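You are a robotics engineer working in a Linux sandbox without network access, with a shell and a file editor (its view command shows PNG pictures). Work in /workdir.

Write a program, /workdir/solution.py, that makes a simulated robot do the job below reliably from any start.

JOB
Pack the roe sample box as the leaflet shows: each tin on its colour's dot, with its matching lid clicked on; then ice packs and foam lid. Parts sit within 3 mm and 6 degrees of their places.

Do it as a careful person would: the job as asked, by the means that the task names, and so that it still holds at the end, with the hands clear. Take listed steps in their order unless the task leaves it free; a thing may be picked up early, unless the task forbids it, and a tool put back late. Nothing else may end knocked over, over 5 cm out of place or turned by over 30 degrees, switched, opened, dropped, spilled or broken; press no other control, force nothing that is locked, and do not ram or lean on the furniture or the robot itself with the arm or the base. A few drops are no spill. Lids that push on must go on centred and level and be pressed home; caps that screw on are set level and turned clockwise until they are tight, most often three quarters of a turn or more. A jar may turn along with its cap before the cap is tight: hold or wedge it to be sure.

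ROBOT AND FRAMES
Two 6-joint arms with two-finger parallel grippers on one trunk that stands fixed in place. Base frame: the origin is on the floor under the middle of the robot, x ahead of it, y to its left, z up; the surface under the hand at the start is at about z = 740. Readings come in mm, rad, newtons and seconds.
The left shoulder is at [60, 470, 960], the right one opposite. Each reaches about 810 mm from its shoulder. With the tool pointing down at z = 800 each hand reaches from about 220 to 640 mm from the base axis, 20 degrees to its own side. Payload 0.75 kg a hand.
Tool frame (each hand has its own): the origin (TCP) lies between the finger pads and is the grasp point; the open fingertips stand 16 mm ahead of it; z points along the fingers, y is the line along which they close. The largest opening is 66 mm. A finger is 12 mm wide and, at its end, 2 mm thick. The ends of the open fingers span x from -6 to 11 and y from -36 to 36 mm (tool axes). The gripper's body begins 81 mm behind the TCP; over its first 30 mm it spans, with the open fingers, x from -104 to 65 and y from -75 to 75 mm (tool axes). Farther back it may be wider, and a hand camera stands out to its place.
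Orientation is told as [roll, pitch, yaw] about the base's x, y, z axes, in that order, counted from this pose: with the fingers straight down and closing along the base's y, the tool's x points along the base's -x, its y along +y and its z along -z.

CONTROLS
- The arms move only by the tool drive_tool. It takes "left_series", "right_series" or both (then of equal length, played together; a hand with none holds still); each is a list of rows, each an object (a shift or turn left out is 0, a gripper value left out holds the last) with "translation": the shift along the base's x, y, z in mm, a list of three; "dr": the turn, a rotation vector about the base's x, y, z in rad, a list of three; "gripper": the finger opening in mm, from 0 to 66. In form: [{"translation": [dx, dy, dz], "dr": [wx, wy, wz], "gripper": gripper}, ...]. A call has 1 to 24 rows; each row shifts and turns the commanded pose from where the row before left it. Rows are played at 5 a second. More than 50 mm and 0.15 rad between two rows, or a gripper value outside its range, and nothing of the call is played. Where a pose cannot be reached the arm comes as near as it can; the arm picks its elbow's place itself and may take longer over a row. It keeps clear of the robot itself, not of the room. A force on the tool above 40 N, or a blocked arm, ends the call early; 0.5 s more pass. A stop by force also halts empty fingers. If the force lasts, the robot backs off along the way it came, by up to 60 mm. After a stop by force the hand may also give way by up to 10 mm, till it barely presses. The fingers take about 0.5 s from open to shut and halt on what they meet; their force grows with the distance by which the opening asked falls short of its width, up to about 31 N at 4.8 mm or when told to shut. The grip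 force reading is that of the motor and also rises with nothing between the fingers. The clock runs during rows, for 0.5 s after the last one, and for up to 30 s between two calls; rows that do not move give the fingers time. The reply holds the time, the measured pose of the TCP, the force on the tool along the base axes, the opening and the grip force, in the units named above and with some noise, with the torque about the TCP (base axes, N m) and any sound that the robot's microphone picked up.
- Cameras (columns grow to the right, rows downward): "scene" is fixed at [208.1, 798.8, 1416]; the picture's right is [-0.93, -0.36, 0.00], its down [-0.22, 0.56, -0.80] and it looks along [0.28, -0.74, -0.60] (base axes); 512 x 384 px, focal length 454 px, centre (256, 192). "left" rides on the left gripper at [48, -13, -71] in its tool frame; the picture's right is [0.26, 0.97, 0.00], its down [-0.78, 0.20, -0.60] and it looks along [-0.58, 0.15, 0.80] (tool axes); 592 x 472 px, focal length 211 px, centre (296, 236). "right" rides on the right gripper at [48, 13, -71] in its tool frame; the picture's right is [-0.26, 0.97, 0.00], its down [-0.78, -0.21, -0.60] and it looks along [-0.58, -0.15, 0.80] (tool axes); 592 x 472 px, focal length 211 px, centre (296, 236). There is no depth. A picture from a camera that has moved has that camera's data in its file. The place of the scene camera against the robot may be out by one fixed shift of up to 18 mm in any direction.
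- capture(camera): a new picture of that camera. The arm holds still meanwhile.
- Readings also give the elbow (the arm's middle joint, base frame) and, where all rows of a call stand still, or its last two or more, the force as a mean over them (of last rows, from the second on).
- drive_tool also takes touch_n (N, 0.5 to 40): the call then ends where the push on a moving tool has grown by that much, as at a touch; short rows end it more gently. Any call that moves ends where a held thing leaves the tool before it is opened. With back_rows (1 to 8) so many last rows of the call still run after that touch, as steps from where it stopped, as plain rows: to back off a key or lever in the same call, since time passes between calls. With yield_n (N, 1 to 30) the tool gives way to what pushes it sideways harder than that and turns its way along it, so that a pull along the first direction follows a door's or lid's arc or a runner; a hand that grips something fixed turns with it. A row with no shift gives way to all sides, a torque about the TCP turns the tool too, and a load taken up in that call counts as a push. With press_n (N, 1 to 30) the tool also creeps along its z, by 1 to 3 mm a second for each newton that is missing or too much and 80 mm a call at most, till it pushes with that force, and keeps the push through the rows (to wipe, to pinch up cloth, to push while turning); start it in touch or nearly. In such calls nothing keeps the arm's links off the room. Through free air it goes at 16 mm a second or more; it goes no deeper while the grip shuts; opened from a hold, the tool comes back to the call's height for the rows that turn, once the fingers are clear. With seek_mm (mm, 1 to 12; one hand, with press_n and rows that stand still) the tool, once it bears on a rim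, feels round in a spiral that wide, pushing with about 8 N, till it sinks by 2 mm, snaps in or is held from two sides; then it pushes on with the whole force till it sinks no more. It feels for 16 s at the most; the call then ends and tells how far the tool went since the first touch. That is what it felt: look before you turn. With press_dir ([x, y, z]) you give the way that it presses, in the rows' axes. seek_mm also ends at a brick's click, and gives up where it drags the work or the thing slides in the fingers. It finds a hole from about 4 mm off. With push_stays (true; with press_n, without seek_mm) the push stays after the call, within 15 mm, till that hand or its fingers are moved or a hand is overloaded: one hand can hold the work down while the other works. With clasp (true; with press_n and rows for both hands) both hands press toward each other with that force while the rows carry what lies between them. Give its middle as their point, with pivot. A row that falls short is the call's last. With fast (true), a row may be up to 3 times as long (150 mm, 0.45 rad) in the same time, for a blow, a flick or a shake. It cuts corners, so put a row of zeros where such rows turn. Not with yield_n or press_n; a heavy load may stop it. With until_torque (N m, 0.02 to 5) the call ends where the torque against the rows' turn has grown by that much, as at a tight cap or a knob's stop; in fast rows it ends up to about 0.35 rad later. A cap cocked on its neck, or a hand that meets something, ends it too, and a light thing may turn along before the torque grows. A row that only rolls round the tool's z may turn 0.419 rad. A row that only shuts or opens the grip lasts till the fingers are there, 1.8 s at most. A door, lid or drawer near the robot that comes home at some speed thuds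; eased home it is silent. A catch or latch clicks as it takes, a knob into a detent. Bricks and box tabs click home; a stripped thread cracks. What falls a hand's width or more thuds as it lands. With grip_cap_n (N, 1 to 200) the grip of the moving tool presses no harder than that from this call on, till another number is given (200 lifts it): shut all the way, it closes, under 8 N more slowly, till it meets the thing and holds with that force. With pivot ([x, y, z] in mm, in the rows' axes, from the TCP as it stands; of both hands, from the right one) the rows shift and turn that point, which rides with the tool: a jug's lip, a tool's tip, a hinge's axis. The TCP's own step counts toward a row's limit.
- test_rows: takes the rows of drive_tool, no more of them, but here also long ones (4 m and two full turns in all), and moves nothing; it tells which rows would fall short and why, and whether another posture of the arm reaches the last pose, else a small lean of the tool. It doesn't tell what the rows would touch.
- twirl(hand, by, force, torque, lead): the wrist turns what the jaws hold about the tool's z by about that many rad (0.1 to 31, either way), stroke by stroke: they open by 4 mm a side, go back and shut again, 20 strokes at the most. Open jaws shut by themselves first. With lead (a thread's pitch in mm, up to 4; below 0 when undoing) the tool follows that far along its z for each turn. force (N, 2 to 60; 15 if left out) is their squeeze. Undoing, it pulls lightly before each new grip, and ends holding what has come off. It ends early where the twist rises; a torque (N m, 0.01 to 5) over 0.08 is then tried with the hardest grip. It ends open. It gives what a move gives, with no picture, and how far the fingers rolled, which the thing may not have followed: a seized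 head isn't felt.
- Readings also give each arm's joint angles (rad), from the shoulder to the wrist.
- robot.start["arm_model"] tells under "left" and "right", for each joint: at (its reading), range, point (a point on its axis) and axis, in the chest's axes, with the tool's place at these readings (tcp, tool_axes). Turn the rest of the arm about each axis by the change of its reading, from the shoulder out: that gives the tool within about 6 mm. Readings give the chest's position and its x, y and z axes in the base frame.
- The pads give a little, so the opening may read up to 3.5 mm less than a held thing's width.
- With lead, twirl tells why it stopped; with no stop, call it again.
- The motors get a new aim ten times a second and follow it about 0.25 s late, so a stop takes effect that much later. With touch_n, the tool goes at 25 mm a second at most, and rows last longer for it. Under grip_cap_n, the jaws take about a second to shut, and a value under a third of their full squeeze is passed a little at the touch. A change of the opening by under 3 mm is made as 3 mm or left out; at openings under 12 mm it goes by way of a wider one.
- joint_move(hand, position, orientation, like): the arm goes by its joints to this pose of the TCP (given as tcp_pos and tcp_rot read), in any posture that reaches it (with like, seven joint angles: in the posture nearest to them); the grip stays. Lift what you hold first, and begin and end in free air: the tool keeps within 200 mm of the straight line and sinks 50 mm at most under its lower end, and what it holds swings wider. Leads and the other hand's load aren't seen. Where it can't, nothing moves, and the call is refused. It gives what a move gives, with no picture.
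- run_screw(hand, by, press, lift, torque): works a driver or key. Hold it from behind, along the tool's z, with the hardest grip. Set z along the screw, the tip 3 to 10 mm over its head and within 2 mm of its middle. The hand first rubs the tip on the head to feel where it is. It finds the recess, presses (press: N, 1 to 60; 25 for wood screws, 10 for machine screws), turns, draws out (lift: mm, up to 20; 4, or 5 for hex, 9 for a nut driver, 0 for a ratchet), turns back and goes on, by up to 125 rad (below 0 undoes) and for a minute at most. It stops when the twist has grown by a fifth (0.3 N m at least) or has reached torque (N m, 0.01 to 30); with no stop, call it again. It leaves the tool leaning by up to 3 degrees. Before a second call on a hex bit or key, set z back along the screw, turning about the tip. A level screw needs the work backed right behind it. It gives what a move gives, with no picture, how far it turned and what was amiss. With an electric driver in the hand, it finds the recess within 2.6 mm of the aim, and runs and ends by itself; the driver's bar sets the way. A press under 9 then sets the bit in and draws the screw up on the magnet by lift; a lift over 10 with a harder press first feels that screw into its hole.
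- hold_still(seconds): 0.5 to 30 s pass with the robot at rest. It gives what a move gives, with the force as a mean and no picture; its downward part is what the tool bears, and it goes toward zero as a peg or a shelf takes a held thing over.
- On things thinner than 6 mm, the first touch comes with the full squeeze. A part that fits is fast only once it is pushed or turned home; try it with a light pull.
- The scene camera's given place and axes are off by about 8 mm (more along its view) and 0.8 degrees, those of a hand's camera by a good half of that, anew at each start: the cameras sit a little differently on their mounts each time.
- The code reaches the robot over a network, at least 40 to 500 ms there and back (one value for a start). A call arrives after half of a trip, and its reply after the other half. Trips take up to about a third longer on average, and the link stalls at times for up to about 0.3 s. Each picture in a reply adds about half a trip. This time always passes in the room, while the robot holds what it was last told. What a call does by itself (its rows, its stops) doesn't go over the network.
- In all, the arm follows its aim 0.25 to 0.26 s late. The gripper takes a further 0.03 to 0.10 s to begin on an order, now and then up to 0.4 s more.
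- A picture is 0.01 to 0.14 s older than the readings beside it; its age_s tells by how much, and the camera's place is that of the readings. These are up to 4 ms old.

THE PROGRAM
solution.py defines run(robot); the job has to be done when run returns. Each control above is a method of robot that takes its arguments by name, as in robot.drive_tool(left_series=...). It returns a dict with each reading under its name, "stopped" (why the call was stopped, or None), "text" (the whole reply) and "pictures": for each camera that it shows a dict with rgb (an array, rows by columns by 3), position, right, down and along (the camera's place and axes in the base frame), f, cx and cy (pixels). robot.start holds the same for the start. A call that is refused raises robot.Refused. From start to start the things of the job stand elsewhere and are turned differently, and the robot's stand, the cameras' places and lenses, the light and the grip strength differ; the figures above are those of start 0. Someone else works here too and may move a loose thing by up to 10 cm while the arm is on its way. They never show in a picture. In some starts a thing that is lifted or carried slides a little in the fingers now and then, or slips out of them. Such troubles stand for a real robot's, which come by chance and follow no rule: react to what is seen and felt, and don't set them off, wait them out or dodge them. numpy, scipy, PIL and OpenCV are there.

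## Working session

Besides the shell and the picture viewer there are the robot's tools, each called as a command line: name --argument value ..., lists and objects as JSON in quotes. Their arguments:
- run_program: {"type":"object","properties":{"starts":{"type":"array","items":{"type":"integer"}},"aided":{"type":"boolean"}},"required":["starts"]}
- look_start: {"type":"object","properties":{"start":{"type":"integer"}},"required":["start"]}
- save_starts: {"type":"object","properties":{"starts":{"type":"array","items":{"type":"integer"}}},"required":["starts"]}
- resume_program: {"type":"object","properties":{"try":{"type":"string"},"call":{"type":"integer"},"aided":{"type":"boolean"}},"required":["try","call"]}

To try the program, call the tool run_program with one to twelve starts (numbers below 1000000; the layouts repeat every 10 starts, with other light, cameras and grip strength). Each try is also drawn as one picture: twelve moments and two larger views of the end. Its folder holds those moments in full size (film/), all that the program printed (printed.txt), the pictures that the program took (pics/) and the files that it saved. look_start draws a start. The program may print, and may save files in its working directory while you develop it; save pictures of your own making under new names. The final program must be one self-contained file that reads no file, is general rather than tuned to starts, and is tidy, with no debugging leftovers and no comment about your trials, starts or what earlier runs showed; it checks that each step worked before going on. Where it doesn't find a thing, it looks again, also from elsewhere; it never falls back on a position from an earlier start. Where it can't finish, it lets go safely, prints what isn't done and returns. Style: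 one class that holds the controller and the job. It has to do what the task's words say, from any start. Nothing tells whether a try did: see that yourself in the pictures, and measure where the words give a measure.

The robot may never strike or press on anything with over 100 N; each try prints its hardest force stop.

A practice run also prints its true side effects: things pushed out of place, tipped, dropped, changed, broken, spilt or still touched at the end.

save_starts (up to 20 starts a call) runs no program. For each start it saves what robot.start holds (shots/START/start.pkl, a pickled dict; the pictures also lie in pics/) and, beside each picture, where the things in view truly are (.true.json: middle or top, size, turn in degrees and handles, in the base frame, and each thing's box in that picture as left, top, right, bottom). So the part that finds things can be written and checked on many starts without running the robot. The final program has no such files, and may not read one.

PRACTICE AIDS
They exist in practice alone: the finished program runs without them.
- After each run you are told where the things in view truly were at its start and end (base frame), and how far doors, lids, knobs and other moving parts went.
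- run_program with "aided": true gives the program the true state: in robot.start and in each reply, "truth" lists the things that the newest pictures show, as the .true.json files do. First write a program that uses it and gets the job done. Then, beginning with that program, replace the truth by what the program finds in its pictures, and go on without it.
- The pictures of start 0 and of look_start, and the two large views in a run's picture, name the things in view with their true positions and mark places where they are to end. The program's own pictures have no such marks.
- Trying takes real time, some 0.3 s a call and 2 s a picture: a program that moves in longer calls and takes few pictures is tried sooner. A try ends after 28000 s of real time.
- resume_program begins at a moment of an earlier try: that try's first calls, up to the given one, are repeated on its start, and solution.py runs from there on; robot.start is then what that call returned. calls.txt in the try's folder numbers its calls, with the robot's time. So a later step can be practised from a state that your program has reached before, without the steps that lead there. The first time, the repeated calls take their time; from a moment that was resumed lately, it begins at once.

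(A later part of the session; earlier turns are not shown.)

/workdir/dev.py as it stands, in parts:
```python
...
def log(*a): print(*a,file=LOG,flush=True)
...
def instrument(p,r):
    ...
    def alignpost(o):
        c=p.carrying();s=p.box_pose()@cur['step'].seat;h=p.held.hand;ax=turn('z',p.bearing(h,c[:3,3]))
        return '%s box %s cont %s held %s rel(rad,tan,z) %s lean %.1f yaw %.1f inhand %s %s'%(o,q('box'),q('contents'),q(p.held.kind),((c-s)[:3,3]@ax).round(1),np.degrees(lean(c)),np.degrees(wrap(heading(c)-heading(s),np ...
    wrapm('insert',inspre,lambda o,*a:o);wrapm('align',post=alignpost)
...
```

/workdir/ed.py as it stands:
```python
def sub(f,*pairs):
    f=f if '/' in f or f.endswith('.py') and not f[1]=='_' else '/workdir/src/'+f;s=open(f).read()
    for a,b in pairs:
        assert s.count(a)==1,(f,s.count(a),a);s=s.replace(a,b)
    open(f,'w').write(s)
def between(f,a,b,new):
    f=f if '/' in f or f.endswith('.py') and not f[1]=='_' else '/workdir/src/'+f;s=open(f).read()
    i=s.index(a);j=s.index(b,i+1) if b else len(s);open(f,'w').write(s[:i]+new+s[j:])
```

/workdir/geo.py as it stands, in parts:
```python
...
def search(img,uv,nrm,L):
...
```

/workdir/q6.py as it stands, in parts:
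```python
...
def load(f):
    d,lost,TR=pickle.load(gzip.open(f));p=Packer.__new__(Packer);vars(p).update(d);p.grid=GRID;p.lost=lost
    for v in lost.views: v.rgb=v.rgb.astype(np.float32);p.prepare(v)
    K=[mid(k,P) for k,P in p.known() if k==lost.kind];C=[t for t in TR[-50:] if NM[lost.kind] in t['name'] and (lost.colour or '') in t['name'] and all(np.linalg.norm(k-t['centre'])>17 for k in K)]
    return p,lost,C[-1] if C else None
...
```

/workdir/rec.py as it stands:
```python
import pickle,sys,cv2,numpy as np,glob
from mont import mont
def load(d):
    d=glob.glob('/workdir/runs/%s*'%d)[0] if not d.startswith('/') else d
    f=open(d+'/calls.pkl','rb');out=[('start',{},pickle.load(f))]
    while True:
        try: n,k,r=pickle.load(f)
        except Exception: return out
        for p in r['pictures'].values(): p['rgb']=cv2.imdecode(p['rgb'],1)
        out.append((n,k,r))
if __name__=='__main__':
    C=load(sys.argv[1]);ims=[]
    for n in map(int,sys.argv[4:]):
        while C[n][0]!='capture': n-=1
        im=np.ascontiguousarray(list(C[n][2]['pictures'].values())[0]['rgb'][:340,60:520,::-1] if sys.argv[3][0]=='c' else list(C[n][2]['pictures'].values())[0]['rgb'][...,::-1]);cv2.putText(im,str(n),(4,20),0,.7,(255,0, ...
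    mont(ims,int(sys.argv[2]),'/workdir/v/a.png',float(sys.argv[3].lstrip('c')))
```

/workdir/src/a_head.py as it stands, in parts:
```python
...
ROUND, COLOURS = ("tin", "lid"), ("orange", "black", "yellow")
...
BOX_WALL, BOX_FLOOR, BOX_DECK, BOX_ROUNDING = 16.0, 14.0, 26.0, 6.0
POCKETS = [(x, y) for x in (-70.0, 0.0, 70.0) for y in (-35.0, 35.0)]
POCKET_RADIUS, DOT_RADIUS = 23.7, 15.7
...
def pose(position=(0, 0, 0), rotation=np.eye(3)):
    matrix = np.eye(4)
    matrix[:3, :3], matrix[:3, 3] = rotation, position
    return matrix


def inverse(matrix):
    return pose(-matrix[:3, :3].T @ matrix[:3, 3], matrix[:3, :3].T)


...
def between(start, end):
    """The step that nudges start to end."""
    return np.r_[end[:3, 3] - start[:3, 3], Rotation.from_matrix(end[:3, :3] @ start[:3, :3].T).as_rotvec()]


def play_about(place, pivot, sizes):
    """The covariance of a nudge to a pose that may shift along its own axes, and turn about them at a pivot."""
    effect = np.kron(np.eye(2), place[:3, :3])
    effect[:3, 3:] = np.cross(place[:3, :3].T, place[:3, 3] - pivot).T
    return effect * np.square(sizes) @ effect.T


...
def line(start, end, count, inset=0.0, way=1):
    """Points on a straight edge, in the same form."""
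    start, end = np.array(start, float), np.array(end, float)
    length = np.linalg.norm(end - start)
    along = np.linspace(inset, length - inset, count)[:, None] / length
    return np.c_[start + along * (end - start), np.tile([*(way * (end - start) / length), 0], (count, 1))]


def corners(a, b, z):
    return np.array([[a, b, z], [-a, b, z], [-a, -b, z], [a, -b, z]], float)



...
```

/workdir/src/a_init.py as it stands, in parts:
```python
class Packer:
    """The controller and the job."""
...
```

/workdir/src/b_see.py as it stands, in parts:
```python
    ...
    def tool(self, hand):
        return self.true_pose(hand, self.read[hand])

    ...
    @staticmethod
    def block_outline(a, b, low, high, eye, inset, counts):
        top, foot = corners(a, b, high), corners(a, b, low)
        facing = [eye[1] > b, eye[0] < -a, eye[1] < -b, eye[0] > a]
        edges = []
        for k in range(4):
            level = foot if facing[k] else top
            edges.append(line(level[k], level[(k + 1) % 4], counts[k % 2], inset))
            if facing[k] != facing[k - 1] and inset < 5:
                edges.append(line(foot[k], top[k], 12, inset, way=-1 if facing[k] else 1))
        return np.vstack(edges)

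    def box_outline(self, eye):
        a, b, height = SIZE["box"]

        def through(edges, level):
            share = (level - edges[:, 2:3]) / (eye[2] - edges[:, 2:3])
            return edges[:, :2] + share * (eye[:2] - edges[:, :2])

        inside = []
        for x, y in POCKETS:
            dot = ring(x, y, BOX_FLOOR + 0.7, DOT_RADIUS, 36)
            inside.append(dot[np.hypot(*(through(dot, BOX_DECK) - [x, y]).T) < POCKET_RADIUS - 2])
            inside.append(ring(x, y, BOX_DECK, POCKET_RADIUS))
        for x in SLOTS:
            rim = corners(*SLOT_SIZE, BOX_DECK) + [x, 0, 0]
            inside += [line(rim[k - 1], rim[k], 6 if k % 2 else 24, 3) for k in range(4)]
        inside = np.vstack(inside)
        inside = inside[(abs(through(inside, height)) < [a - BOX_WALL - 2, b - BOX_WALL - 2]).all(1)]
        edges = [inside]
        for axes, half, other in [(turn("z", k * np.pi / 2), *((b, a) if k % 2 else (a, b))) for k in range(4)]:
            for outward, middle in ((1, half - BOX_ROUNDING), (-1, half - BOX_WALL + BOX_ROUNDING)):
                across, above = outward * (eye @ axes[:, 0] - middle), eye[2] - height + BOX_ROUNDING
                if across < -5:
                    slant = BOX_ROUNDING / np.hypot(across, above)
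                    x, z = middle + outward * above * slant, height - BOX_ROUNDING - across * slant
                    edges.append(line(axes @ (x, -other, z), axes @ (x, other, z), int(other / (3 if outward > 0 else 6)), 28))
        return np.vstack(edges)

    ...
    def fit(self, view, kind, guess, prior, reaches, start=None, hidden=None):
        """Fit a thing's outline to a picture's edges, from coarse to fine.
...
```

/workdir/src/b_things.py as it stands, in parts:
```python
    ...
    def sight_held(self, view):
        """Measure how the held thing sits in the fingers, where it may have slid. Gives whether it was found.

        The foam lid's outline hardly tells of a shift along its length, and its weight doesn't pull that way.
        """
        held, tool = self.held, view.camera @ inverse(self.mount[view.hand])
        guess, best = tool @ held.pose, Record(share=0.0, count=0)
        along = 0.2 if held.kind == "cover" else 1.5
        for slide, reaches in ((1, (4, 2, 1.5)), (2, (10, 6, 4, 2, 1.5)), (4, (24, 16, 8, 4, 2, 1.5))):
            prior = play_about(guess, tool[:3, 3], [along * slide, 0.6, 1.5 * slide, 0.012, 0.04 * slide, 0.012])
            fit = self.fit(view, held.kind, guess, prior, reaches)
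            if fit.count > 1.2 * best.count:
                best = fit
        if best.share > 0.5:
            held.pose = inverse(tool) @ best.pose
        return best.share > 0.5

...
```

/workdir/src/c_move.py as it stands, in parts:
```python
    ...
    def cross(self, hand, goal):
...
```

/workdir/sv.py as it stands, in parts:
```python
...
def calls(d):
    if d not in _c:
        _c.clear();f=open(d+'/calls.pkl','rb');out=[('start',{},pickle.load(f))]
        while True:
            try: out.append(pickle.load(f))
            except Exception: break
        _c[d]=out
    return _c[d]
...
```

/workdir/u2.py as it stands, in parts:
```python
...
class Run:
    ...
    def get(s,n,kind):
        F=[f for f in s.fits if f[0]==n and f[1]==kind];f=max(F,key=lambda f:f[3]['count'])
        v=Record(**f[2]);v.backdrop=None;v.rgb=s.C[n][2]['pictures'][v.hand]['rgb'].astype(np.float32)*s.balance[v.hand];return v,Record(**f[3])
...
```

```bash
cd /workdir && grep -E "align|seated|recover|insert |spot_lost|lose|play" runs/026_start54/log.txt | cut -c1-210 | sed 's/box 0.00\/0 //;s/cont 0.00\/0 //;s/rel(rad,tan,z)//' | head -48; cat > tr.py <<'E'
import sys,pickle,glob,numpy as np
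f=open(glob.glob('/workdir/runs/%s*'%sys.argv[1])[0]+'/calls.pkl','rb');pickle.load(f);a,b=int(sys.argv[2]),int(sys.argv[3]);last=None
for i in range(1,b+1):
    try: n,k,r=pickle.load(f)
    except EOFError: break
    T=r.get('truth') or [];T=T['things'] if isinstance(T,dict) else T
    s=' '.join('%s %s y%.0f t%s'%(t['name'][-7:],t['centre'],t['yaw'],t.get('tilt')) for t in T if any(w in t['name'] for w in sys.argv[4:]))
    if i>=a and s and s!=last: print(i,n,s)
    last=s
E
python3 tr.py 026_start54 18 80 'box lid' sample
```

```text
18 insert cover [0. 0.] right
22   align False held 0.91/50  [ 0.8 11.9 53.1] lean 1.0 yaw -0.4 inhand [-4.  -0.4 44.2] est-true [ 1.1  1.2 -0.9]
24   align False held 0.87/48  [ 0.6 10.  37.4] lean 0.5 yaw 0.1 inhand [-4.2 -0.1 44.8] est-true [ 0.7  1.4 -1.6]
28   align False held 0.98/54  [-0.3  2.3 19.2] lean 0.4 yaw 0.0 inhand [-4.2 -0.  44.8] est-true [ 0.9  1.1 -1.8]
32   align False held 0.98/54  [-1.5  0.2  8.6] lean 0.5 yaw 0.2 inhand [-4.3  0.  44.8] est-true [ 0.6  1.7 -1.4]
34   insert True
37   sight_seated top 1.00/79 [-1.2 -1.3  5.5 -0.4  2.3  1.1] est-true [ 0.7  1.2 -0.5]
39   sight_seated top 1.00/89 [-1.5 -1.6  5.4 -0.3  2.2  1.1] est-true [ 0.4  1.5 -0.6]
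41   sight_seated top 1.00/96 [-1.3 -1.6  5.3 -0.3  2.2  1.1] est-true [ 0.4  1.4 -0.7]
49 recover RuntimeError('it did not sit well')
49 insert cover [0. 0.] right
51   align False held 0.83/44  [ 1.8 17.  54.5] lean 2.8 yaw 1.2 inhand [-6.7  0.1 43.2] est-true [-2.1  3.3 -1.5]
53   align False held 0.89/47  [ 2.   8.1 38.5] lean 0.7 yaw 0.4 inhand [-6.8  0.1 43.2] est-true [-1.2  2.2 -2.5]
55   align False held 0.92/49  [ 0.7  4.9 35.6] lean 0.4 yaw -0.1 inhand [-6.8  0.1 43.3] est-true [-1.2  1.8 -2.4]
59   align False held 0.96/52  [-0.5  2.  19.3] lean 0.7 yaw 0.2 inhand [-6.8 -0.  43.1] est-true [-1.2  2.7 -1.7]
63   align False held 0.98/54  [-0.7 -0.2  7.3] lean 1.3 yaw -0.2 inhand [-7.8  0.  42.8] est-true [-0.6  2.6 -1.7]
66   insert True
69   sight_seated top 1.00/80 [ 0.3 -2.4  5.5 -0.3  2.1  0.5] est-true [-1.4  0.8 -0.5]
71   sight_seated top 1.00/89 [ 0.3 -2.5  5.5 -0.3  2.2  0.5] est-true [-1.5  0.7 -0.5]
73   sight_seated top 1.00/96 [-0.1 -2.6  5.4 -0.2  2.1  0.4] est-true [-1.6  1.1 -0.6]
79 recover RuntimeError('it did not sit well')
79 insert cover [0. 0.] right
81   align False held 0.81/46  [  1.6 -11.9  52.3] lean 2.9 yaw 0.3 inhand [-9.9 -0.4 42.5] est-true [-1.4  2.4 -1.7]
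83   align False held 0.86/48  [ 1.2 -5.9 38.6] lean 0.3 yaw 0.1 inhand [-9.9 -0.3 42.5] est-true [-1.8  0.9 -2.4]
87   align False held 0.98/55  [ 1.6 -2.  18.9] lean 1.0 yaw 0.1 inhand [-9.8 -0.5 42.3] est-true [-0.8  1.7 -2.1]
91   align False held 0.98/56  [-0.8  0.3  8.5] lean 1.1 yaw -0.1 inhand [-10.4  -0.4  42.1] est-true [-0.9  2.  -1.5]
94   insert True
97   sight_seated top 1.00/81 [-1.1 -2.5  5.3 -0.2  2.1  1.1] est-true [-1.5  0.1 -0.7]
99   sight_seated top 1.00/91 [-1.3 -2.9  5.3 -0.3  2.2  1.1] est-true [-1.9  0.3 -0.7]
101   sight_seated top 1.00/102 [-1.2 -2.6  5.4 -0.3  2.2  1.1] est-true [-1.6  0.2 -0.6]
107 recover RuntimeError('it did not sit well')
136 insert cover [0. 0.] right
140   align False held 0.91/48  [ 1.5 13.3 53.3] lean 0.9 yaw -0.4 inhand [-4.6 -0.4 43.9] est-true [ 0.2  2.8 -1.7]
142   align False held 0.95/52  [ 0.3  6.1 35. ] lean 0.3 yaw 0.6 inhand [-4.7 -0.1 44.3] est-true [-0.   1.7 -2. ]
144   align False held 0.87/47  [ 2.1  8.3 35.8] lean 0.1 yaw -0.3 inhand [-4.7 -0.1 44.3] est-true [-0.2  1.5 -2.2]
146   align False held 0.87/46  [ 2.2  8.4 36. ] lean 0.0 yaw -0.3 inhand [-4.7 -0.1 44.2] est-true [-0.1  1.6 -2. ]
150   align False held 0.98/53  [-0.2  2.8 19.5] lean 0.5 yaw 0.2 inhand [-4.8 -0.1 44.3] est-true [-0.2  2.6 -1.5]
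154   align False held 0.96/53  [-0.6 -0.8  9.6] lean 0.6 yaw 0.3 inhand [-4.8 -0.1 44.3] est-true [ 0.7  2.  -1.4]
157   insert True
160   sight_seated top 1.00/77 [-1.4 -1.4  5.2  0.   2.3  0.9] est-true [-0.4  1.4 -0.8]
162   sight_seated top 1.00/89 [-1.6 -1.4  5.6 -0.   2.3  1. ] est-true [-0.4  1.6 -0.4]
164   sight_seated top 1.00/95 [-1.2 -1.5  5.1 -0.1  2.3  1. ] est-true [-0.5  1.2 -0.9]
170 recover RuntimeError('it did not sit well')
170 insert cover [0. 0.] right
172   align False held 0.84/46  [ 0.5 15.5 50.7] lean 2.4 yaw 0.4 inhand [-6.4  0.2 44.4] est-true [-0.7  2.5 -2.3]
174   align False held 0.89/47  [ 1.7  7.4 39.7] lean 0.6 yaw -0.1 inhand [-6.5  0.2 44.5] est-true [-0.2  2.5 -2.3]
178   align False held 0.96/52  [-0.4  0.3 17.2] lean 0.7 yaw -0.0 inhand [-6.4  0.  44.3] est-true [ 0.6  2.1 -1.8]
182   align False held 0.96/52  [-1.6 -1.7  8.2] lean 0.7 yaw 0.1 inhand [-6.5 -0.  44.3] est-true [ 0.1  1.9 -1.8]
19 drive_tool box lid [475.0, -536.0, 861.0] y-7 t1 ple box [495.0, -298.0, 771.0] y-90 t0
20 drive_tool box lid [490.0, -288.0, 871.0] y90 t1 ple box [495.0, -298.0, 771.0] y-90 t0
23 drive_tool box lid [491.0, -290.0, 856.0] y90 t0 ple box [495.0, -298.0, 771.0] y-90 t0
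25 drive_tool box lid [493.0, -292.0, 847.0] y90 t0 ple box [495.0, -298.0, 771.0] y-90 t0
26 drive_tool box lid [492.0, -296.0, 842.0] y90 t0 ple box [495.0, -298.0, 771.0] y-90 t0
27 drive_tool box lid [493.0, -297.0, 838.0] y90 t0 ple box [495.0, -298.0, 771.0] y-90 t0
29 drive_tool box lid [493.0, -297.0, 832.0] y90 t0 ple box [495.0, -298.0, 771.0] y-90 t0
30 drive_tool box lid [493.0, -300.0, 829.0] y90 t0 ple box [495.0, -298.0, 771.0] y-90 t0
31 drive_tool box lid [493.0, -300.0, 827.0] y90 t0 ple box [495.0, -298.0, 771.0] y-90 t0
33 drive_tool box lid [493.0, -299.0, 823.0] y90 t2 ple box [495.0, -298.0, 771.0] y-90 t0
34 drive_tool box lid [494.0, -299.0, 822.0] y90 t2 ple box [495.0, -298.0, 771.0] y-90 t0
35 drive_tool box lid [493.0, -298.0, 823.0] y91 t2 ple box [495.0, -298.0, 771.0] y-90 t0
49 drive_tool box lid [492.0, -299.0, 823.0] y91 t2 ple box [494.0, -298.0, 771.0] y-90 t0
50 drive_tool box lid [490.0, -285.0, 873.0] y91 t3 ple box [493.0, -298.0, 771.0] y-90 t0
52 drive_tool box lid [493.0, -292.0, 858.0] y90 t0 ple box [493.0, -298.0, 771.0] y-90 t0
54 drive_tool box lid [493.0, -295.0, 855.0] y90 t1 ple box [493.0, -298.0, 771.0] y-90 t0
56 drive_tool box lid [495.0, -295.0, 851.0] y90 t1 ple box [493.0, -298.0, 771.0] y-90 t0
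57 drive_tool box lid [491.0, -297.0, 841.0] y90 t1 ple box [493.0, -298.0, 771.0] y-90 t0
58 drive_tool box lid [493.0, -298.0, 838.0] y90 t1 ple box [493.0, -298.0, 771.0] y-90 t0
59 capture box lid [493.0, -299.0, 838.0] y90 t1 ple box [493.0, -298.0, 771.0] y-90 t0
60 drive_tool box lid [494.0, -300.0, 834.0] y90 t1 ple box [493.0, -298.0, 771.0] y-90 t0
61 drive_tool box lid [494.0, -301.0, 829.0] y90 t1 ple box [493.0, -298.0, 771.0] y-90 t0
62 drive_tool box lid [493.0, -301.0, 826.0] y90 t1 ple box [493.0, -298.0, 771.0] y-90 t0
64 drive_tool box lid [495.0, -300.0, 825.0] y90 t1 ple box [493.0, -299.0, 771.0] y-90 t0
65 drive_tool box lid [495.0, -300.0, 822.0] y90 t2 ple box [493.0, -299.0, 771.0] y-90 t0
66 drive_tool box lid [494.0, -300.0, 822.0] y90 t2 ple box [493.0, -299.0, 771.0] y-90 t0
67 drive_tool box lid [491.0, -300.0, 822.0] y90 t2 ple box [493.0, -299.0, 771.0] y-90 t0
68 drive_tool box lid [492.0, -300.0, 823.0] y90 t2 ple box [493.0, -299.0, 771.0] y-90 t0
79 drive_tool box lid [491.0, -300.0, 824.0] y91 t2 ple box [493.0, -299.0, 771.0] y-90 t0
80 drive_tool box lid [501.0, -312.0, 871.0] y90 t3 ple box [493.0, -299.0, 771.0] y-90 t0
```

```bash
cd /workdir && export OMP_NUM_THREADS=1 && cat > w5.py <<'E'
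from u2 import *
import gzip
def st(d,n):
    p=Packer.__new__(Packer);vars(p).update(pickle.load(gzip.open(glob.glob('/workdir/runs/%s*'%d)[0]+'/states/%s.pkl.gz'%n)));return p
if __name__=='__main__':
  R=Run('025_start54');ims=[]
  for s,n in ((611,614),(670,673)):
    p=st('025_start54',s);v,o=R.get(n,'pack');tool=v.camera@inverse(p.mount[v.hand]);guess=tool@p.held.pose
    print('mount',(between(p.given_mount[v.hand],p.mount[v.hand])*[1,1,1,57,57,57]).round(2),v.f)
    for sizes in ([1e-3]*6,[.01,.6,.01,.012,.001,.012],[.3,.6,1.5,.012,.04,.012],[1.5,.6,1.5,.012,.04,.012]):
        f=p.fit(v,'pack',guess,play_about(guess,tool[:3,3],sizes),(4,2,1.5))
        print(n,'%.2f %d'%(f.share,f.count),(between(p.held.pose,inverse(tool)@f.pose)*[1,1,1,57,57,57]).round(1))
        E=f.edges;keys=[tuple(np.r_[e[3:6].round(),(e[:3]*(1-abs(e[3:6].round()))).round()].astype(int).tolist()) for e in E]
        print('    ',' | '.join('%s n%d %.1f..%.1f'%(k[3:],sum(m),*np.nan_to_num(f.res[m][[0,-1]],nan=9)) for k in dict.fromkeys(keys) for m in [np.array([q==k for q in keys])]))
    im=np.clip(v.rgb[...,::-1],0,255).astype(np.uint8);ims.append(cv2.resize(im[0:330,150:400],None,fx=2.4,fy=2.4,interpolation=cv2.INTER_CUBIC))
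  cv2.imwrite('v/a.png',np.hstack(ims))
E
python3 w5.py
```

```text
mount [-9.4  -0.92  4.71  0.1   0.15 -0.31] 210.6
614 0.37 25 [-0.  0.  0. -0. -0.  0.]
     (0, 10, 0) n17 -1.3..-0.1 | (60, 10, 0) n10 -1.1..0.5 | (-60, 10, 0) n2 -0.3..-0.5 | (0, -10, 40) n25 -0.2..-0.4 | (60, 0, 40) n14 1.2..0.3
614 0.67 45 [-0.   0.3  0.   0.1 -0.  -0.3]
     (0, 10, 0) n17 -1.6..0.0 | (60, 10, 0) n9 0.0..-0.6 | (-60, 10, 0) n2 -0.1..-0.4 | (0, -10, 40) n25 0.1..0.7 | (60, 0, 40) n14 1.3..0.4
614 0.68 50 [-1.1 -0.8  0.7  1.  -1.3 -0.3]
     (0, 10, 0) n18 -0.1..0.1 | (60, 10, 0) n12 -0.2..-1.6 | (-60, 10, 0) n5 0.1..-0.1 | (0, -10, 40) n25 1.1..-0.4 | (60, 0, 40) n14 -0.2..-0.5
614 0.82 49 [-1.4  0.1  0.8 -0.  -1.2 -0.6]
     (0, 10, 40) n21 0.2..0.4 | (-60, 0, 40) n1 9.0..9.0 | (0, -10, 40) n24 0.9..0.2 | (60, 0, 40) n14 -0.1..-1.0
mount [-9.4  -0.92  4.71  0.1   0.15 -0.31] 210.6
673 0.39 27 [-0.  0. -0. -0. -0.  0.]
     (0, 10, 0) n17 -1.0..0.9 | (60, 10, 0) n10 -1.1..-0.9 | (-60, 10, 0) n4 0.1..0.5 | (0, -10, 40) n24 9.0..-0.7 | (60, 0, 40) n14 0.4..0.0
673 0.71 50 [-0.  -0.5 -0.   0.8 -0.   0.5]
     (0, 10, 0) n17 -0.2..0.6 | (60, 10, 0) n11 -0.1..-0.0 | (-60, 10, 0) n4 -0.3..-0.2 | (0, -10, 40) n24 -0.4..-1.5 | (60, 0, 40) n14 0.3..0.2
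673 0.79 61 [-0.7 -0.6  0.8  0.6 -0.9  0.3]
     (0, 10, 0) n20 0.2..1.2 | (60, 10, 0) n12 0.0..0.1 | (-60, 0, 40) n1 0.0..0.0 | (-60, 10, 0) n6 -0.5..0.8 | (0, -10, 40) n24 0.3..-1.6 | (60, 0, 40) n14 0.1..0.1
673 0.78 59 [-0.8 -0.6  0.9  0.6 -0.8  0.3]
     (0, 10, 0) n20 0.2..1.1 | (60, 10, 0) n12 0.0..-0.0 | (-60, 10, 0) n6 -0.6..0.8 | (0, -10, 40) n24 0.2..-1.7 | (60, 0, 40) n14 0.0..-0.0
```

```bash
cd /workdir && cat u9.py | cut -c1-240
```

```text
from u2 import *
import re
def one(d):
    R=Run(d);p=R.p;L=open(glob.glob('/workdir/runs/%s*'%d)[0]+'/log.txt').read().split('\n');out='';kind=None;res={}
    for l in L:
        m=re.search(r'^(\d+) insert (\w+) \[',l)
        if m: kind=m[2];first=True
        m=re.search(r'^(\d+) +align .* inhand \[(.*?)\]',l)
        if m:
            n=int(m[1]);v,o=R.get(n,kind);tool=v.camera@inverse(p.mount[v.hand])
            if first:
                g=nudge(o.pose,np.zeros(6));g=pose(o.pose[:3,3]-o.step[:3],Rotation.from_rotvec(-o.step[3:]).as_matrix()@o.pose[:3,:3])
                p.held=Record(hand=v.hand,kind=kind,pose=inverse(tool)@g);h0=p.held.pose;first=False;res.setdefault(kind,[]).append([])
            p.sight_held(v);old=pose([float(x) for x in m[2].split()],p.held.pose[:3,:3])
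            res[kind][-1].append(np.r_[(inverse(h0)@p.held.pose)[[0,2],3],(inverse(h0)@old)[[0,2],3],np.degrees(between(old,p.held.pose)[4])])
    for q in res["tin"]:
        q=np.array(q)
        if abs(q[:,0]-q[:,2]).max()>1.2: out+="\n"+str(q[:,:4].round(1).T)
    for k in ('tin','lid','pack'): a=np.vstack(sum(res[k],[]));out+=' %s maxdiff %s'%(k,abs(np.c_[a[:,:2]-a[:,2:4],a[:,4]]).max(0).round(1))
    if 'cover' in res: out+=' cover %s'%res['cover'][0][-1].round(1)
    return d+out
from multiprocessing import Pool
for s in Pool(2).imap(one,sys.argv[1:]): print(s,flush=True)
```

```bash
cd /workdir && export OMP_NUM_THREADS=1 && cat > /tmp/e.py <<'E'
from ed import *
sub('b_things.py',("""        The foam lid's outline hardly tells of a shift along its length, and its weight doesn't pull that way.
""","""        A long thing's outline hardly tells of a shift along its length, and its weight doesn't pull that way.
"""),("""along = 0.2 if held.kind == "cover" else 1.5""","""along = 1.5 if held.kind in ROUND else 0.15"""))
E
PYTHONPATH=/workdir python3 /tmp/e.py; cat > u10.py <<'E'
from u2 import *
import re,os
def one(d):
    R=Run(d);p=R.p;L=open(glob.glob('/workdir/runs/%s*'%d)[0]+'/log.txt').read().split('\n');out=[];kind=None;ft=p.fit;S=[]
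    p.fit=lambda *a,**k:(S.append(ft(*a,**k)),S[-1])[1]
    for l in L:
        m=re.search(r'^(\d+) insert (\w+) \[',l)
        if m: kind=m[2];first=True
        m=re.search(r'^(\d+) +align .* inhand \[(.*?)\]',l)
        if m and kind=='pack':
            n=int(m[1]);f=[f for f in R.fits if f[0]==n and f[1]==kind][0];v,_=R.get(n,kind);o=Record(**f[3]);tool=v.camera@inverse(p.mount[v.hand])
            if first:
                g=pose(o.pose[:3,3]-o.step[:3],Rotation.from_rotvec(-o.step[3:]).as_matrix()@o.pose[:3,:3])
                p.held=Record(hand=v.hand,kind=kind,pose=inverse(tool)@g);h0=p.held.pose;first=False;out.append('');sh=[]
            S.clear();ok=p.sight_held(v);old=pose([float(x) for x in m[2].split()],p.held.pose[:3,:3]);sh.append(max(s.share for s in S if np.allclose(inverse(tool)@s.pose,p.held.pose)) if ok else 0)
            out[-1]='new %s old %s pitch %.1f sh %.2f'%((inverse(h0)@p.held.pose)[[0,2],3].round(1),(inverse(h0)@old)[[0,2],3].round(1),np.degrees(between(h0,p.held.pose)[4]),min(sh))
    return d[-7:]+' '+re.sub(r' +',' ',' | '.join(out))
from multiprocessing import Pool
for s in Pool(2).imap(one,[os.path.basename(f) for a in sys.argv[1:] for f in sorted(glob.glob('runs/%s*'%a))]): print(s,flush=True)
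E
python3 u10.py 021 025
```

```text
start20 new [-0.4 0.1] old [-0.3 0. ] pitch 0.4 sh 0.73 | new [ 0.5 -1. ] old [ 0.3 -0.6] pitch -0.1 sh 0.90
start21 new [ 0.6 -0.9] old [ 0.9 -1.4] pitch -0.8 sh 0.84 | new [0.7 0.4] old [0.6 0.4] pitch -0.8 sh 0.78
start22 new [ 0.5 -0.4] old [ 0.5 -0.4] pitch -0.2 sh 0.67 | new [1.6 1.5] old [3.7 0.3] pitch 0.9 sh 0.62
start23 new [-0.3 -0. ] old [-0.3 0. ] pitch 0.3 sh 0.70 | new [0.6 0.6] old [0.3 1.3] pitch -0.6 sh 0.84
start24 new [ 0.5 -0.7] old [ 0.5 -0.7] pitch -0.7 sh 0.83 | new [ 0.4 -2.7] old [ 0.4 -2.8] pitch -0.3 sh 0.80
start25 new [ 0.8 -0.8] old [ 0.7 -0.8] pitch -0.9 sh 0.76 | new [1.1 0. ] old [ 1.4 -1.1] pitch -1.4 sh 0.78
start26 new [ 2.1 -3.3] old [ 0.5 -0.6] pitch -2.8 sh 0.75 | new [0.2 0. ] old [ 0.6 -0.2] pitch -0.1 sh 0.60
start27 new [-0.2 0.1] old [ 0.4 -0.6] pitch 0.3 sh 0.87 | new [-0.1 -2.2] old [ 0.4 -2.9] pitch 0.5 sh 0.81
start28 new [-0.3 -4.9] old [ 0. -5.8] pitch 0.2 sh 0.83 | new [1. 0.4] old [1. 0.3] pitch -0.1 sh 0.75
start29 new [-0.2 -0.3] old [-0.2 -0.3] pitch 0.4 sh 0.66 | new [ 0.5 -0.8] old [ 0.4 -0.6] pitch -0.5 sh 0.69
start52 new [-0.4 -0.3] old [-0.4 -0.4] pitch 0.1 sh 0.93 | new [ 1.6 -0.3] old [ 9.2 -1.1] pitch -0.5 sh 0.64
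start53 new [-1.4 -1.1] old [-1.5 -1.3] pitch 1.4 sh 0.85 | new [ 1.3 -4.3] old [ 0.7 -3.2] pitch -1.3 sh 0.69
start54 new [ 0.7 -0.4] old [ 5. -2.3] pitch -0.5 sh 0.74 | new [-2.5 1.8] old [-0.7 1.5] pitch 3.0 sh 0.51 | new [ 0.6 -0.6] old [ 5. -1.9] pitch -0.8 sh 0.69 | new [ 5.9 -9.6] old [ 0.5 -0.4] pitch -6.6 sh 0.61
start55 new [ 0.7 -0.6] old [ 2.7 -1. ] pitch -0.8 sh 0.75 | new [ 0.6 -0.2] old [-0.3 0. ] pitch -0.3 sh 0.77
start56 new [ 1.7 -4.2] old [ 0.5 -2.7] pitch -1.8 sh 0.59 | new [ 0.4 -0.5] old [ 1.9 -1.5] pitch -0.5 sh 0.73
start57 new [ 0.4 -1.3] old [ 0.5 -1.4] pitch -0.8 sh 0.74 | new [ 0.3 -0.2] old [ 1.8 -1.2] pitch -0.5 sh 0.68
start58 new [ 1.2 -0.5] old [ 1. -0.] pitch -1.1 sh 0.73 | new [ 0.3 -0.8] old [-0.1 -0.6] pitch -1.7 sh 0.86
start59 new [-0.1 -0.3] old [ 0.8 -1.9] pitch 0.1 sh 0.74 | new [ 1. -0.8] old [ 1.1 -0.8] pitch -0.5 sh 0.81
start60 new [-0.4 0.1] old [ 0.4 -1.6] pitch 0.3 sh 0.83
start61 new [ 0.1 -0.5] old [ 0.2 -0.8] pitch -0.3 sh 0.82 | new [0.4 0.4] old [0.4 0.4] pitch -0.6 sh 0.85
```

```bash
cd /workdir && export OMP_NUM_THREADS=1 && cat > /tmp/e.py <<'E'
from ed import *
sub('b_things.py',("""            if fit.count > 1.2 * best.count:""","""            if fit.count > 1.2 * best.count and fit.share > best.share + 0.15:"""))
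E
PYTHONPATH=/workdir python3 /tmp/e.py; python3 u10.py 021 025 | sed 's/old \[[^]]*\]//g'
```

```text
start20 new [-0.4 0.1]  pitch 0.4 sh 0.73 | new [ 0.5 -1. ]  pitch -0.1 sh 0.90
start21 new [ 0.6 -0.9]  pitch -0.8 sh 0.84 | new [0.6 0.3]  pitch -0.8 sh 0.73
start22 new [ 0.5 -0.4]  pitch -0.2 sh 0.67 | new [1.6 1.5]  pitch 0.9 sh 0.62
start23 new [ 0.3 -0.9]  pitch -0.6 sh 0.70 | new [0.6 0.6]  pitch -0.6 sh 0.84
start24 new [ 0.5 -0.7]  pitch -0.7 sh 0.83 | new [ 0.4 -2.7]  pitch -0.3 sh 0.80
start25 new [ 0.8 -0.8]  pitch -0.9 sh 0.76 | new [1.1 0. ]  pitch -1.4 sh 0.78
start26 new [ 0.2 -0.5]  pitch -0.1 sh 0.69 | new [0.2 0. ]  pitch -0.1 sh 0.60
start27 new [-0.2 0.1]  pitch 0.3 sh 0.87 | new [-0.1 -2.2]  pitch 0.5 sh 0.81
start28 new [-0.3 -4.9]  pitch 0.2 sh 0.83 | new [1. 0.4]  pitch -0.1 sh 0.75
start29 new [-0.2 -0.3]  pitch 0.4 sh 0.66 | new [ 0.5 -0.8]  pitch -0.5 sh 0.69
start52 new [-0.4 -0.3]  pitch 0.1 sh 0.93 | new [ 1.6 -0.3]  pitch -0.5 sh 0.64
start53 new [-1.4 -1.1]  pitch 1.4 sh 0.85 | new [ 1.3 -4.3]  pitch -1.3 sh 0.69
start54 new [ 0.6 -0.5]  pitch -0.7 sh 0.69 | new [-2.5 1.8]  pitch 3.0 sh 0.51 | new [ 0.6 -0.6]  pitch -0.8 sh 0.69 | new [ 5.9 -9.6]  pitch -6.6 sh 0.61
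start55 new [ 0.7 -0.6]  pitch -0.8 sh 0.75 | new [ 0.6 -0.2]  pitch -0.3 sh 0.77
start56 new [ 1.7 -4.2]  pitch -1.8 sh 0.59 | new [ 0.5 -0.8]  pitch -0.8 sh 0.73
start57 new [ 0.4 -1.3]  pitch -0.8 sh 0.74 | new [ 0.3 -0.2]  pitch -0.5 sh 0.68
start58 new [ 1.2 -0.5]  pitch -1.1 sh 0.73 | new [ 0.3 -0.8]  pitch -1.7 sh 0.86
start59 new [-0.1 -0.3]  pitch 0.1 sh 0.74 | new [ 1. -0.8]  pitch -0.5 sh 0.81
start60 new [-0.4 0.1]  pitch 0.3 sh 0.83
start61 new [ 0.1 -0.5]  pitch -0.3 sh 0.82 | new [0.4 0.4]  pitch -0.6 sh 0.85
```

```bash
cd /workdir && export OMP_NUM_THREADS=1 && cat > u11.py <<'E'
from u2 import *
import re,os
KIND=sys.argv[1]
def mk(r,dy,low):
    def bo(a,b,lo,high,eye,inset,counts):
        lo=lo if low is None else low
        e=OLD(a-r,b-r+dy,lo+r,high-r,eye,inset,counts);o=np.cross(e[:,3:6],eye-e[:,:3]);e[:,:3]+=r*o/np.linalg.norm(o,axis=1,keepdims=True);return e
    return bo
OLD=Packer.block_outline
V=eval(sys.argv[2])
def one(d):
    R=Run(d);p=R.p;L=open(glob.glob('/workdir/runs/%s*'%d)[0]+'/log.txt').read().split('\n');out=[];kind=None
    for l in L:
        m=re.search(r'^(\d+) insert (\w+) \[',l)
        if m: kind=m[2]
        m=re.search(r'^(\d+) +(align|learn %s|sight_seated) '%KIND,l)
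        if m and (kind==KIND or m[2][0]=='l'):
            n=int(m[1]);k=KIND+' top'*(m[2][0]=='s')
            try: v,_=R.get(n,k)
            except ValueError: continue
            o=Record(**[f for f in R.fits if f[0]==n and f[1]==k][0 if m[2][0]=='a' else -1][3]);row=[]
            g=pose(o.pose[:3,3]-o.step[:3],Rotation.from_rotvec(-o.step[3:]).as_matrix()@o.pose[:3,:3])
            for c in V:
                p.block_outline=mk(*c);f=p.fit(v,k,g,o.prior,(4,2,1.5,1.5),o.pose if m[2][0]!='a' else None);row.append([f.share,np.nanmedian(abs(f.res)),f.step[2]])
            out.append((m[2][0],row))
    return out
from multiprocessing import Pool
O=sum(Pool(2).map(one,[os.path.basename(f) for a in sys.argv[3:] for f in sorted(glob.glob('runs/%s*'%a))],1),[])
np.set_printoptions(precision=3)
for k in 'las':
    A=np.array([r for q,r in O if q==k]);print(k,len(A))
    for c,a in zip(V,np.swapaxes(A,0,1)): print('  ',c,'share %.3f res %.3f dz %.2f sd %.2f'%(*a.mean(0)[:2],np.median(a[:,2]),a[:,2].std()))
E
python3 u11.py pack "[(0,0,None),(.75,0,None),(1.5,0,None),(2.25,0,None),(3,0,None),(0,-.3,None),(1.5,.15,None)]" 021 025
```

```text
l 138
   (0, 0, None) share 0.859 res 0.183 dz -0.45 sd 0.49
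   (0.75, 0, None) share 0.886 res 0.175 dz -0.01 sd 0.49
   (1.5, 0, None) share 0.902 res 0.168 dz 0.40 sd 0.49
   (2.25, 0, None) share 0.905 res 0.168 dz 0.90 sd 0.51
   (3, 0, None) share 0.886 res 0.187 dz 1.37 sd 0.54
   (0, -0.3, None) share 0.855 res 0.216 dz -0.09 sd 0.60
   (1.5, 0.15, None) share 0.877 res 0.184 dz 0.21 sd 0.52
a 177
   (0, 0, None) share 0.844 res 0.178 dz -0.03 sd 0.64
   (0.75, 0, None) share 0.873 res 0.166 dz 0.43 sd 0.65
   (1.5, 0, None) share 0.892 res 0.161 dz 0.94 sd 0.75
   (2.25, 0, None) share 0.882 res 0.163 dz 1.35 sd 0.77
   (3, 0, None) share 0.863 res 0.168 dz 1.69 sd 0.79
   (0, -0.3, None) share 0.878 res 0.164 dz 0.36 sd 0.79
   (1.5, 0.15, None) share 0.863 res 0.171 dz 0.63 sd 0.73
s 45
   (0, 0, None) share 0.923 res 0.161 dz -1.05 sd 1.76
   (0.75, 0, None) share 0.946 res 0.145 dz -0.61 sd 1.73
   (1.5, 0, None) share 0.951 res 0.144 dz 0.03 sd 1.51
   (2.25, 0, None) share 0.945 res 0.144 dz 0.42 sd 1.25
   (3, 0, None) share 0.946 res 0.143 dz 0.88 sd 0.85
   (0, -0.3, None) share 0.921 res 0.172 dz -0.14 sd 2.31
   (1.5, 0.15, None) share 0.943 res 0.141 dz -0.31 sd 1.22
```

```bash
cd /workdir && export OMP_NUM_THREADS=1 && python3 u11.py cover "[(0,0,None),(1,0,None),(2,0,None),(3,0,None),(4,0,None),(6,0,None)]" 021 025
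```

```text
l 60
   (0, 0, None) share 0.994 res 0.075 dz -0.28 sd 0.44
   (1, 0, None) share 0.995 res 0.073 dz 0.34 sd 0.44
   (2, 0, None) share 0.996 res 0.072 dz 0.98 sd 0.44
   (3, 0, None) share 0.995 res 0.071 dz 1.62 sd 0.44
   (4, 0, None) share 0.989 res 0.076 dz 2.25 sd 0.49
   (6, 0, None) share 0.808 res 0.086 dz 1.19 sd 1.62
a 128
   (0, 0, None) share 0.892 res 0.116 dz -0.02 sd 0.38
   (1, 0, None) share 0.899 res 0.113 dz 0.47 sd 0.41
   (2, 0, None) share 0.910 res 0.105 dz 0.92 sd 0.50
   (3, 0, None) share 0.905 res 0.108 dz 1.36 sd 0.54
   (4, 0, None) share 0.850 res 0.111 dz 1.77 sd 0.54
   (6, 0, None) share 0.552 res nan dz 1.62 sd 1.04
s 61
   (0, 0, None) share 0.854 res 0.082 dz 2.13 sd 2.09
   (1, 0, None) share 0.861 res 0.087 dz 2.90 sd 2.01
   (2, 0, None) share 0.862 res 0.086 dz 3.63 sd 2.17
   (3, 0, None) share 0.873 res 0.083 dz 1.77 sd 2.36
   (4, 0, None) share 0.876 res 0.083 dz 2.16 sd 2.61
   (6, 0, None) share 0.858 res 0.086 dz 3.44 sd 2.94/workdir/u11.py:24: RuntimeWarning: All-NaN slice encountered
  p.block_outline=mk(*c);f=p.fit(v,k,g,o.prior,(4,2,1.5,1.5),o.pose if m[2][0]!='a' else None);row.append([f.share,np.nanmedian(abs(f.res)),f.step[2]])
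/workdir/u11.py:24: RuntimeWarning: All-NaN slice encountered
  p.block_outline=mk(*c);f=p.fit(v,k,g,o.prior,(4,2,1.5,1.5),o.pose if m[2][0]!='a' else None);row.append([f.share,np.nanmedian(abs(f.res)),f.step[2]])
```

```bash
cd /workdir && export OMP_NUM_THREADS=1 && cat > /tmp/e.py <<'E'
from ed import *
between('b_see.py','''    def block_outline(''','''    def box_outline(''','''    def block_outline(a, b, low, high, eye, inset, counts):
        """The contour of a block with rounded edges: that of a smaller block, moved outward as the eye sees it."""
        a, b = a - BLOCK_ROUNDING, b - BLOCK_ROUNDING
        top, foot = corners(a, b, high - BLOCK_ROUNDING), corners(a, b, low + BLOCK_ROUNDING)
        facing = [eye[1] > b, eye[0] < -a, eye[1] < -b, eye[0] > a]
        edges = []
        for k in range(4):
            level = foot if facing[k] else top
            edges.append(line(level[k], level[(k + 1) % 4], counts[k % 2], inset))
            if facing[k] != facing[k - 1] and inset < 5:
                edges.append(line(foot[k], top[k], 12, inset, way=-1 if facing[k] else 1))
        edges = np.vstack(edges)
        outward = np.cross(edges[:, 3:6], eye - edges[:, :3])
        edges[:, :3] += BLOCK_ROUNDING * outward / np.linalg.norm(outward, axis=1, keepdims=True)
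        return edges

''')
sub('a_head.py',('''POCKETS = [''','''BLOCK_ROUNDING = 1.1            # of the edges of ice packs and foam lid
POCKETS = ['''))
E
PYTHONPATH=/workdir python3 /tmp/e.py; cat ed.py; grep -n -A3 "def block_outline" src/b_see.py; grep -n -B3 "def box_outline" src/b_see.py;  python3 u10.py 021 025 | sed 's/old \[[^]]*\]//g'
```

```text
def sub(f,*pairs):
    f=f if '/' in f or f.endswith('.py') and not f[1]=='_' else '/workdir/src/'+f;s=open(f).read()
    for a,b in pairs:
        assert s.count(a)==1,(f,s.count(a),a);s=s.replace(a,b)
    open(f,'w').write(s)
def between(f,a,b,new):
    f=f if '/' in f or f.endswith('.py') and not f[1]=='_' else '/workdir/src/'+f;s=open(f).read()
    i=s.index(a);j=s.index(b,i+1) if b else len(s);open(f,'w').write(s[:i]+new+s[j:])
245:    def block_outline(a, b, low, high, eye, inset, counts):
246-        """The contour of a block with rounded edges: that of a smaller block, moved outward as the eye sees it."""
247-        a, b = a - BLOCK_ROUNDING, b - BLOCK_ROUNDING
248-        top, foot = corners(a, b, high - BLOCK_ROUNDING), corners(a, b, low + BLOCK_ROUNDING)
258-        edges[:, :3] += BLOCK_ROUNDING * outward / np.linalg.norm(outward, axis=1, keepdims=True)
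259-        return edges
260-
261:    def box_outline(self, eye):
start20 new [-0.5 0.8]  pitch 0.5 sh 0.89 | new [ 0.2 -0.6]  pitch -0.2 sh 0.96
start21 new [ 0.4 -0.1]  pitch -0.6 sh 0.94 | new [0.6 1.2]  pitch -0.7 sh 0.81
start22 new [-0.2 0.7]  pitch 0.4 sh 0.83 | new [0.7 2.1]  pitch 1.1 sh 0.64
start23 new [ 0.3 -0.5]  pitch -0.6 sh 0.80 | new [0.2 1.4]  pitch -0.1 sh 0.89
start24 new [ 0.3 -0. ]  pitch -0.5 sh 0.92 | new [ 0.1 -1.7]  pitch 0.0 sh 0.75
start25 new [0.6 0.1]  pitch -0.5 sh 0.85 | new [1. 0.9]  pitch -1.2 sh 0.82
start26 new [-0.1 0.5]  pitch 0.5 sh 0.81 | new [-0.3 0.7]  pitch 0.0 sh 0.79
start27 new [-0.1 0.5]  pitch 0.1 sh 0.89 | new [-0. -2.1]  pitch 0.1 sh 0.85
start28 new [-0.3 -4.5]  pitch -0.2 sh 0.96 | new [0.5 0.9]  pitch -0.1 sh 0.83
start29 new [-0.3 0.4]  pitch 0.5 sh 0.66 | new [-0.5 0.4]  pitch 0.2 sh 0.78
start52 new [-0.5 0.1]  pitch 0.1 sh 0.88 | new [0.3 0.5]  pitch -0.3 sh 0.76
start53 new [-1.4 -0.5]  pitch 1.4 sh 0.88 | new [ 0. -2.2]  pitch 0.3 sh 0.75
start54 new [0.4 0.3]  pitch -0.5 sh 0.65 | new [-1.2 0.5]  pitch 1.4 sh 0.00 | new [0.4 0.4]  pitch -0.5 sh 0.68 | new [ 5.7 -8.7]  pitch -6.3 sh 0.69
start55 new [0.4 0.4]  pitch -0.5 sh 0.78 | new [-0.1 0.7]  pitch 0.1 sh 0.81
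start56 new [ 0.1 -1.5]  pitch 0.0 sh 0.78 | new [-0.1 0.4]  pitch -0.1 sh 0.79
start57 new [ 0.1 -0.3]  pitch -0.4 sh 0.79 | new [-0.1 0.8]  pitch -0.2 sh 0.81
start58 new [1. 0.3]  pitch -0.8 sh 0.82 | new [-0.5 -0.3]  pitch -1.7 sh 0.83
start59 new [ 0.2 -0.4]  pitch -0.5 sh 0.83 | new [ 0.4 -0.1]  pitch -0.4 sh 0.82
start60 new [-0.5 0.8]  pitch 0.3 sh 0.84
start61 new [0. 0.2]  pitch -0.3 sh 0.88 | new [0.4 1.3]  pitch -0.4 sh 0.86
```

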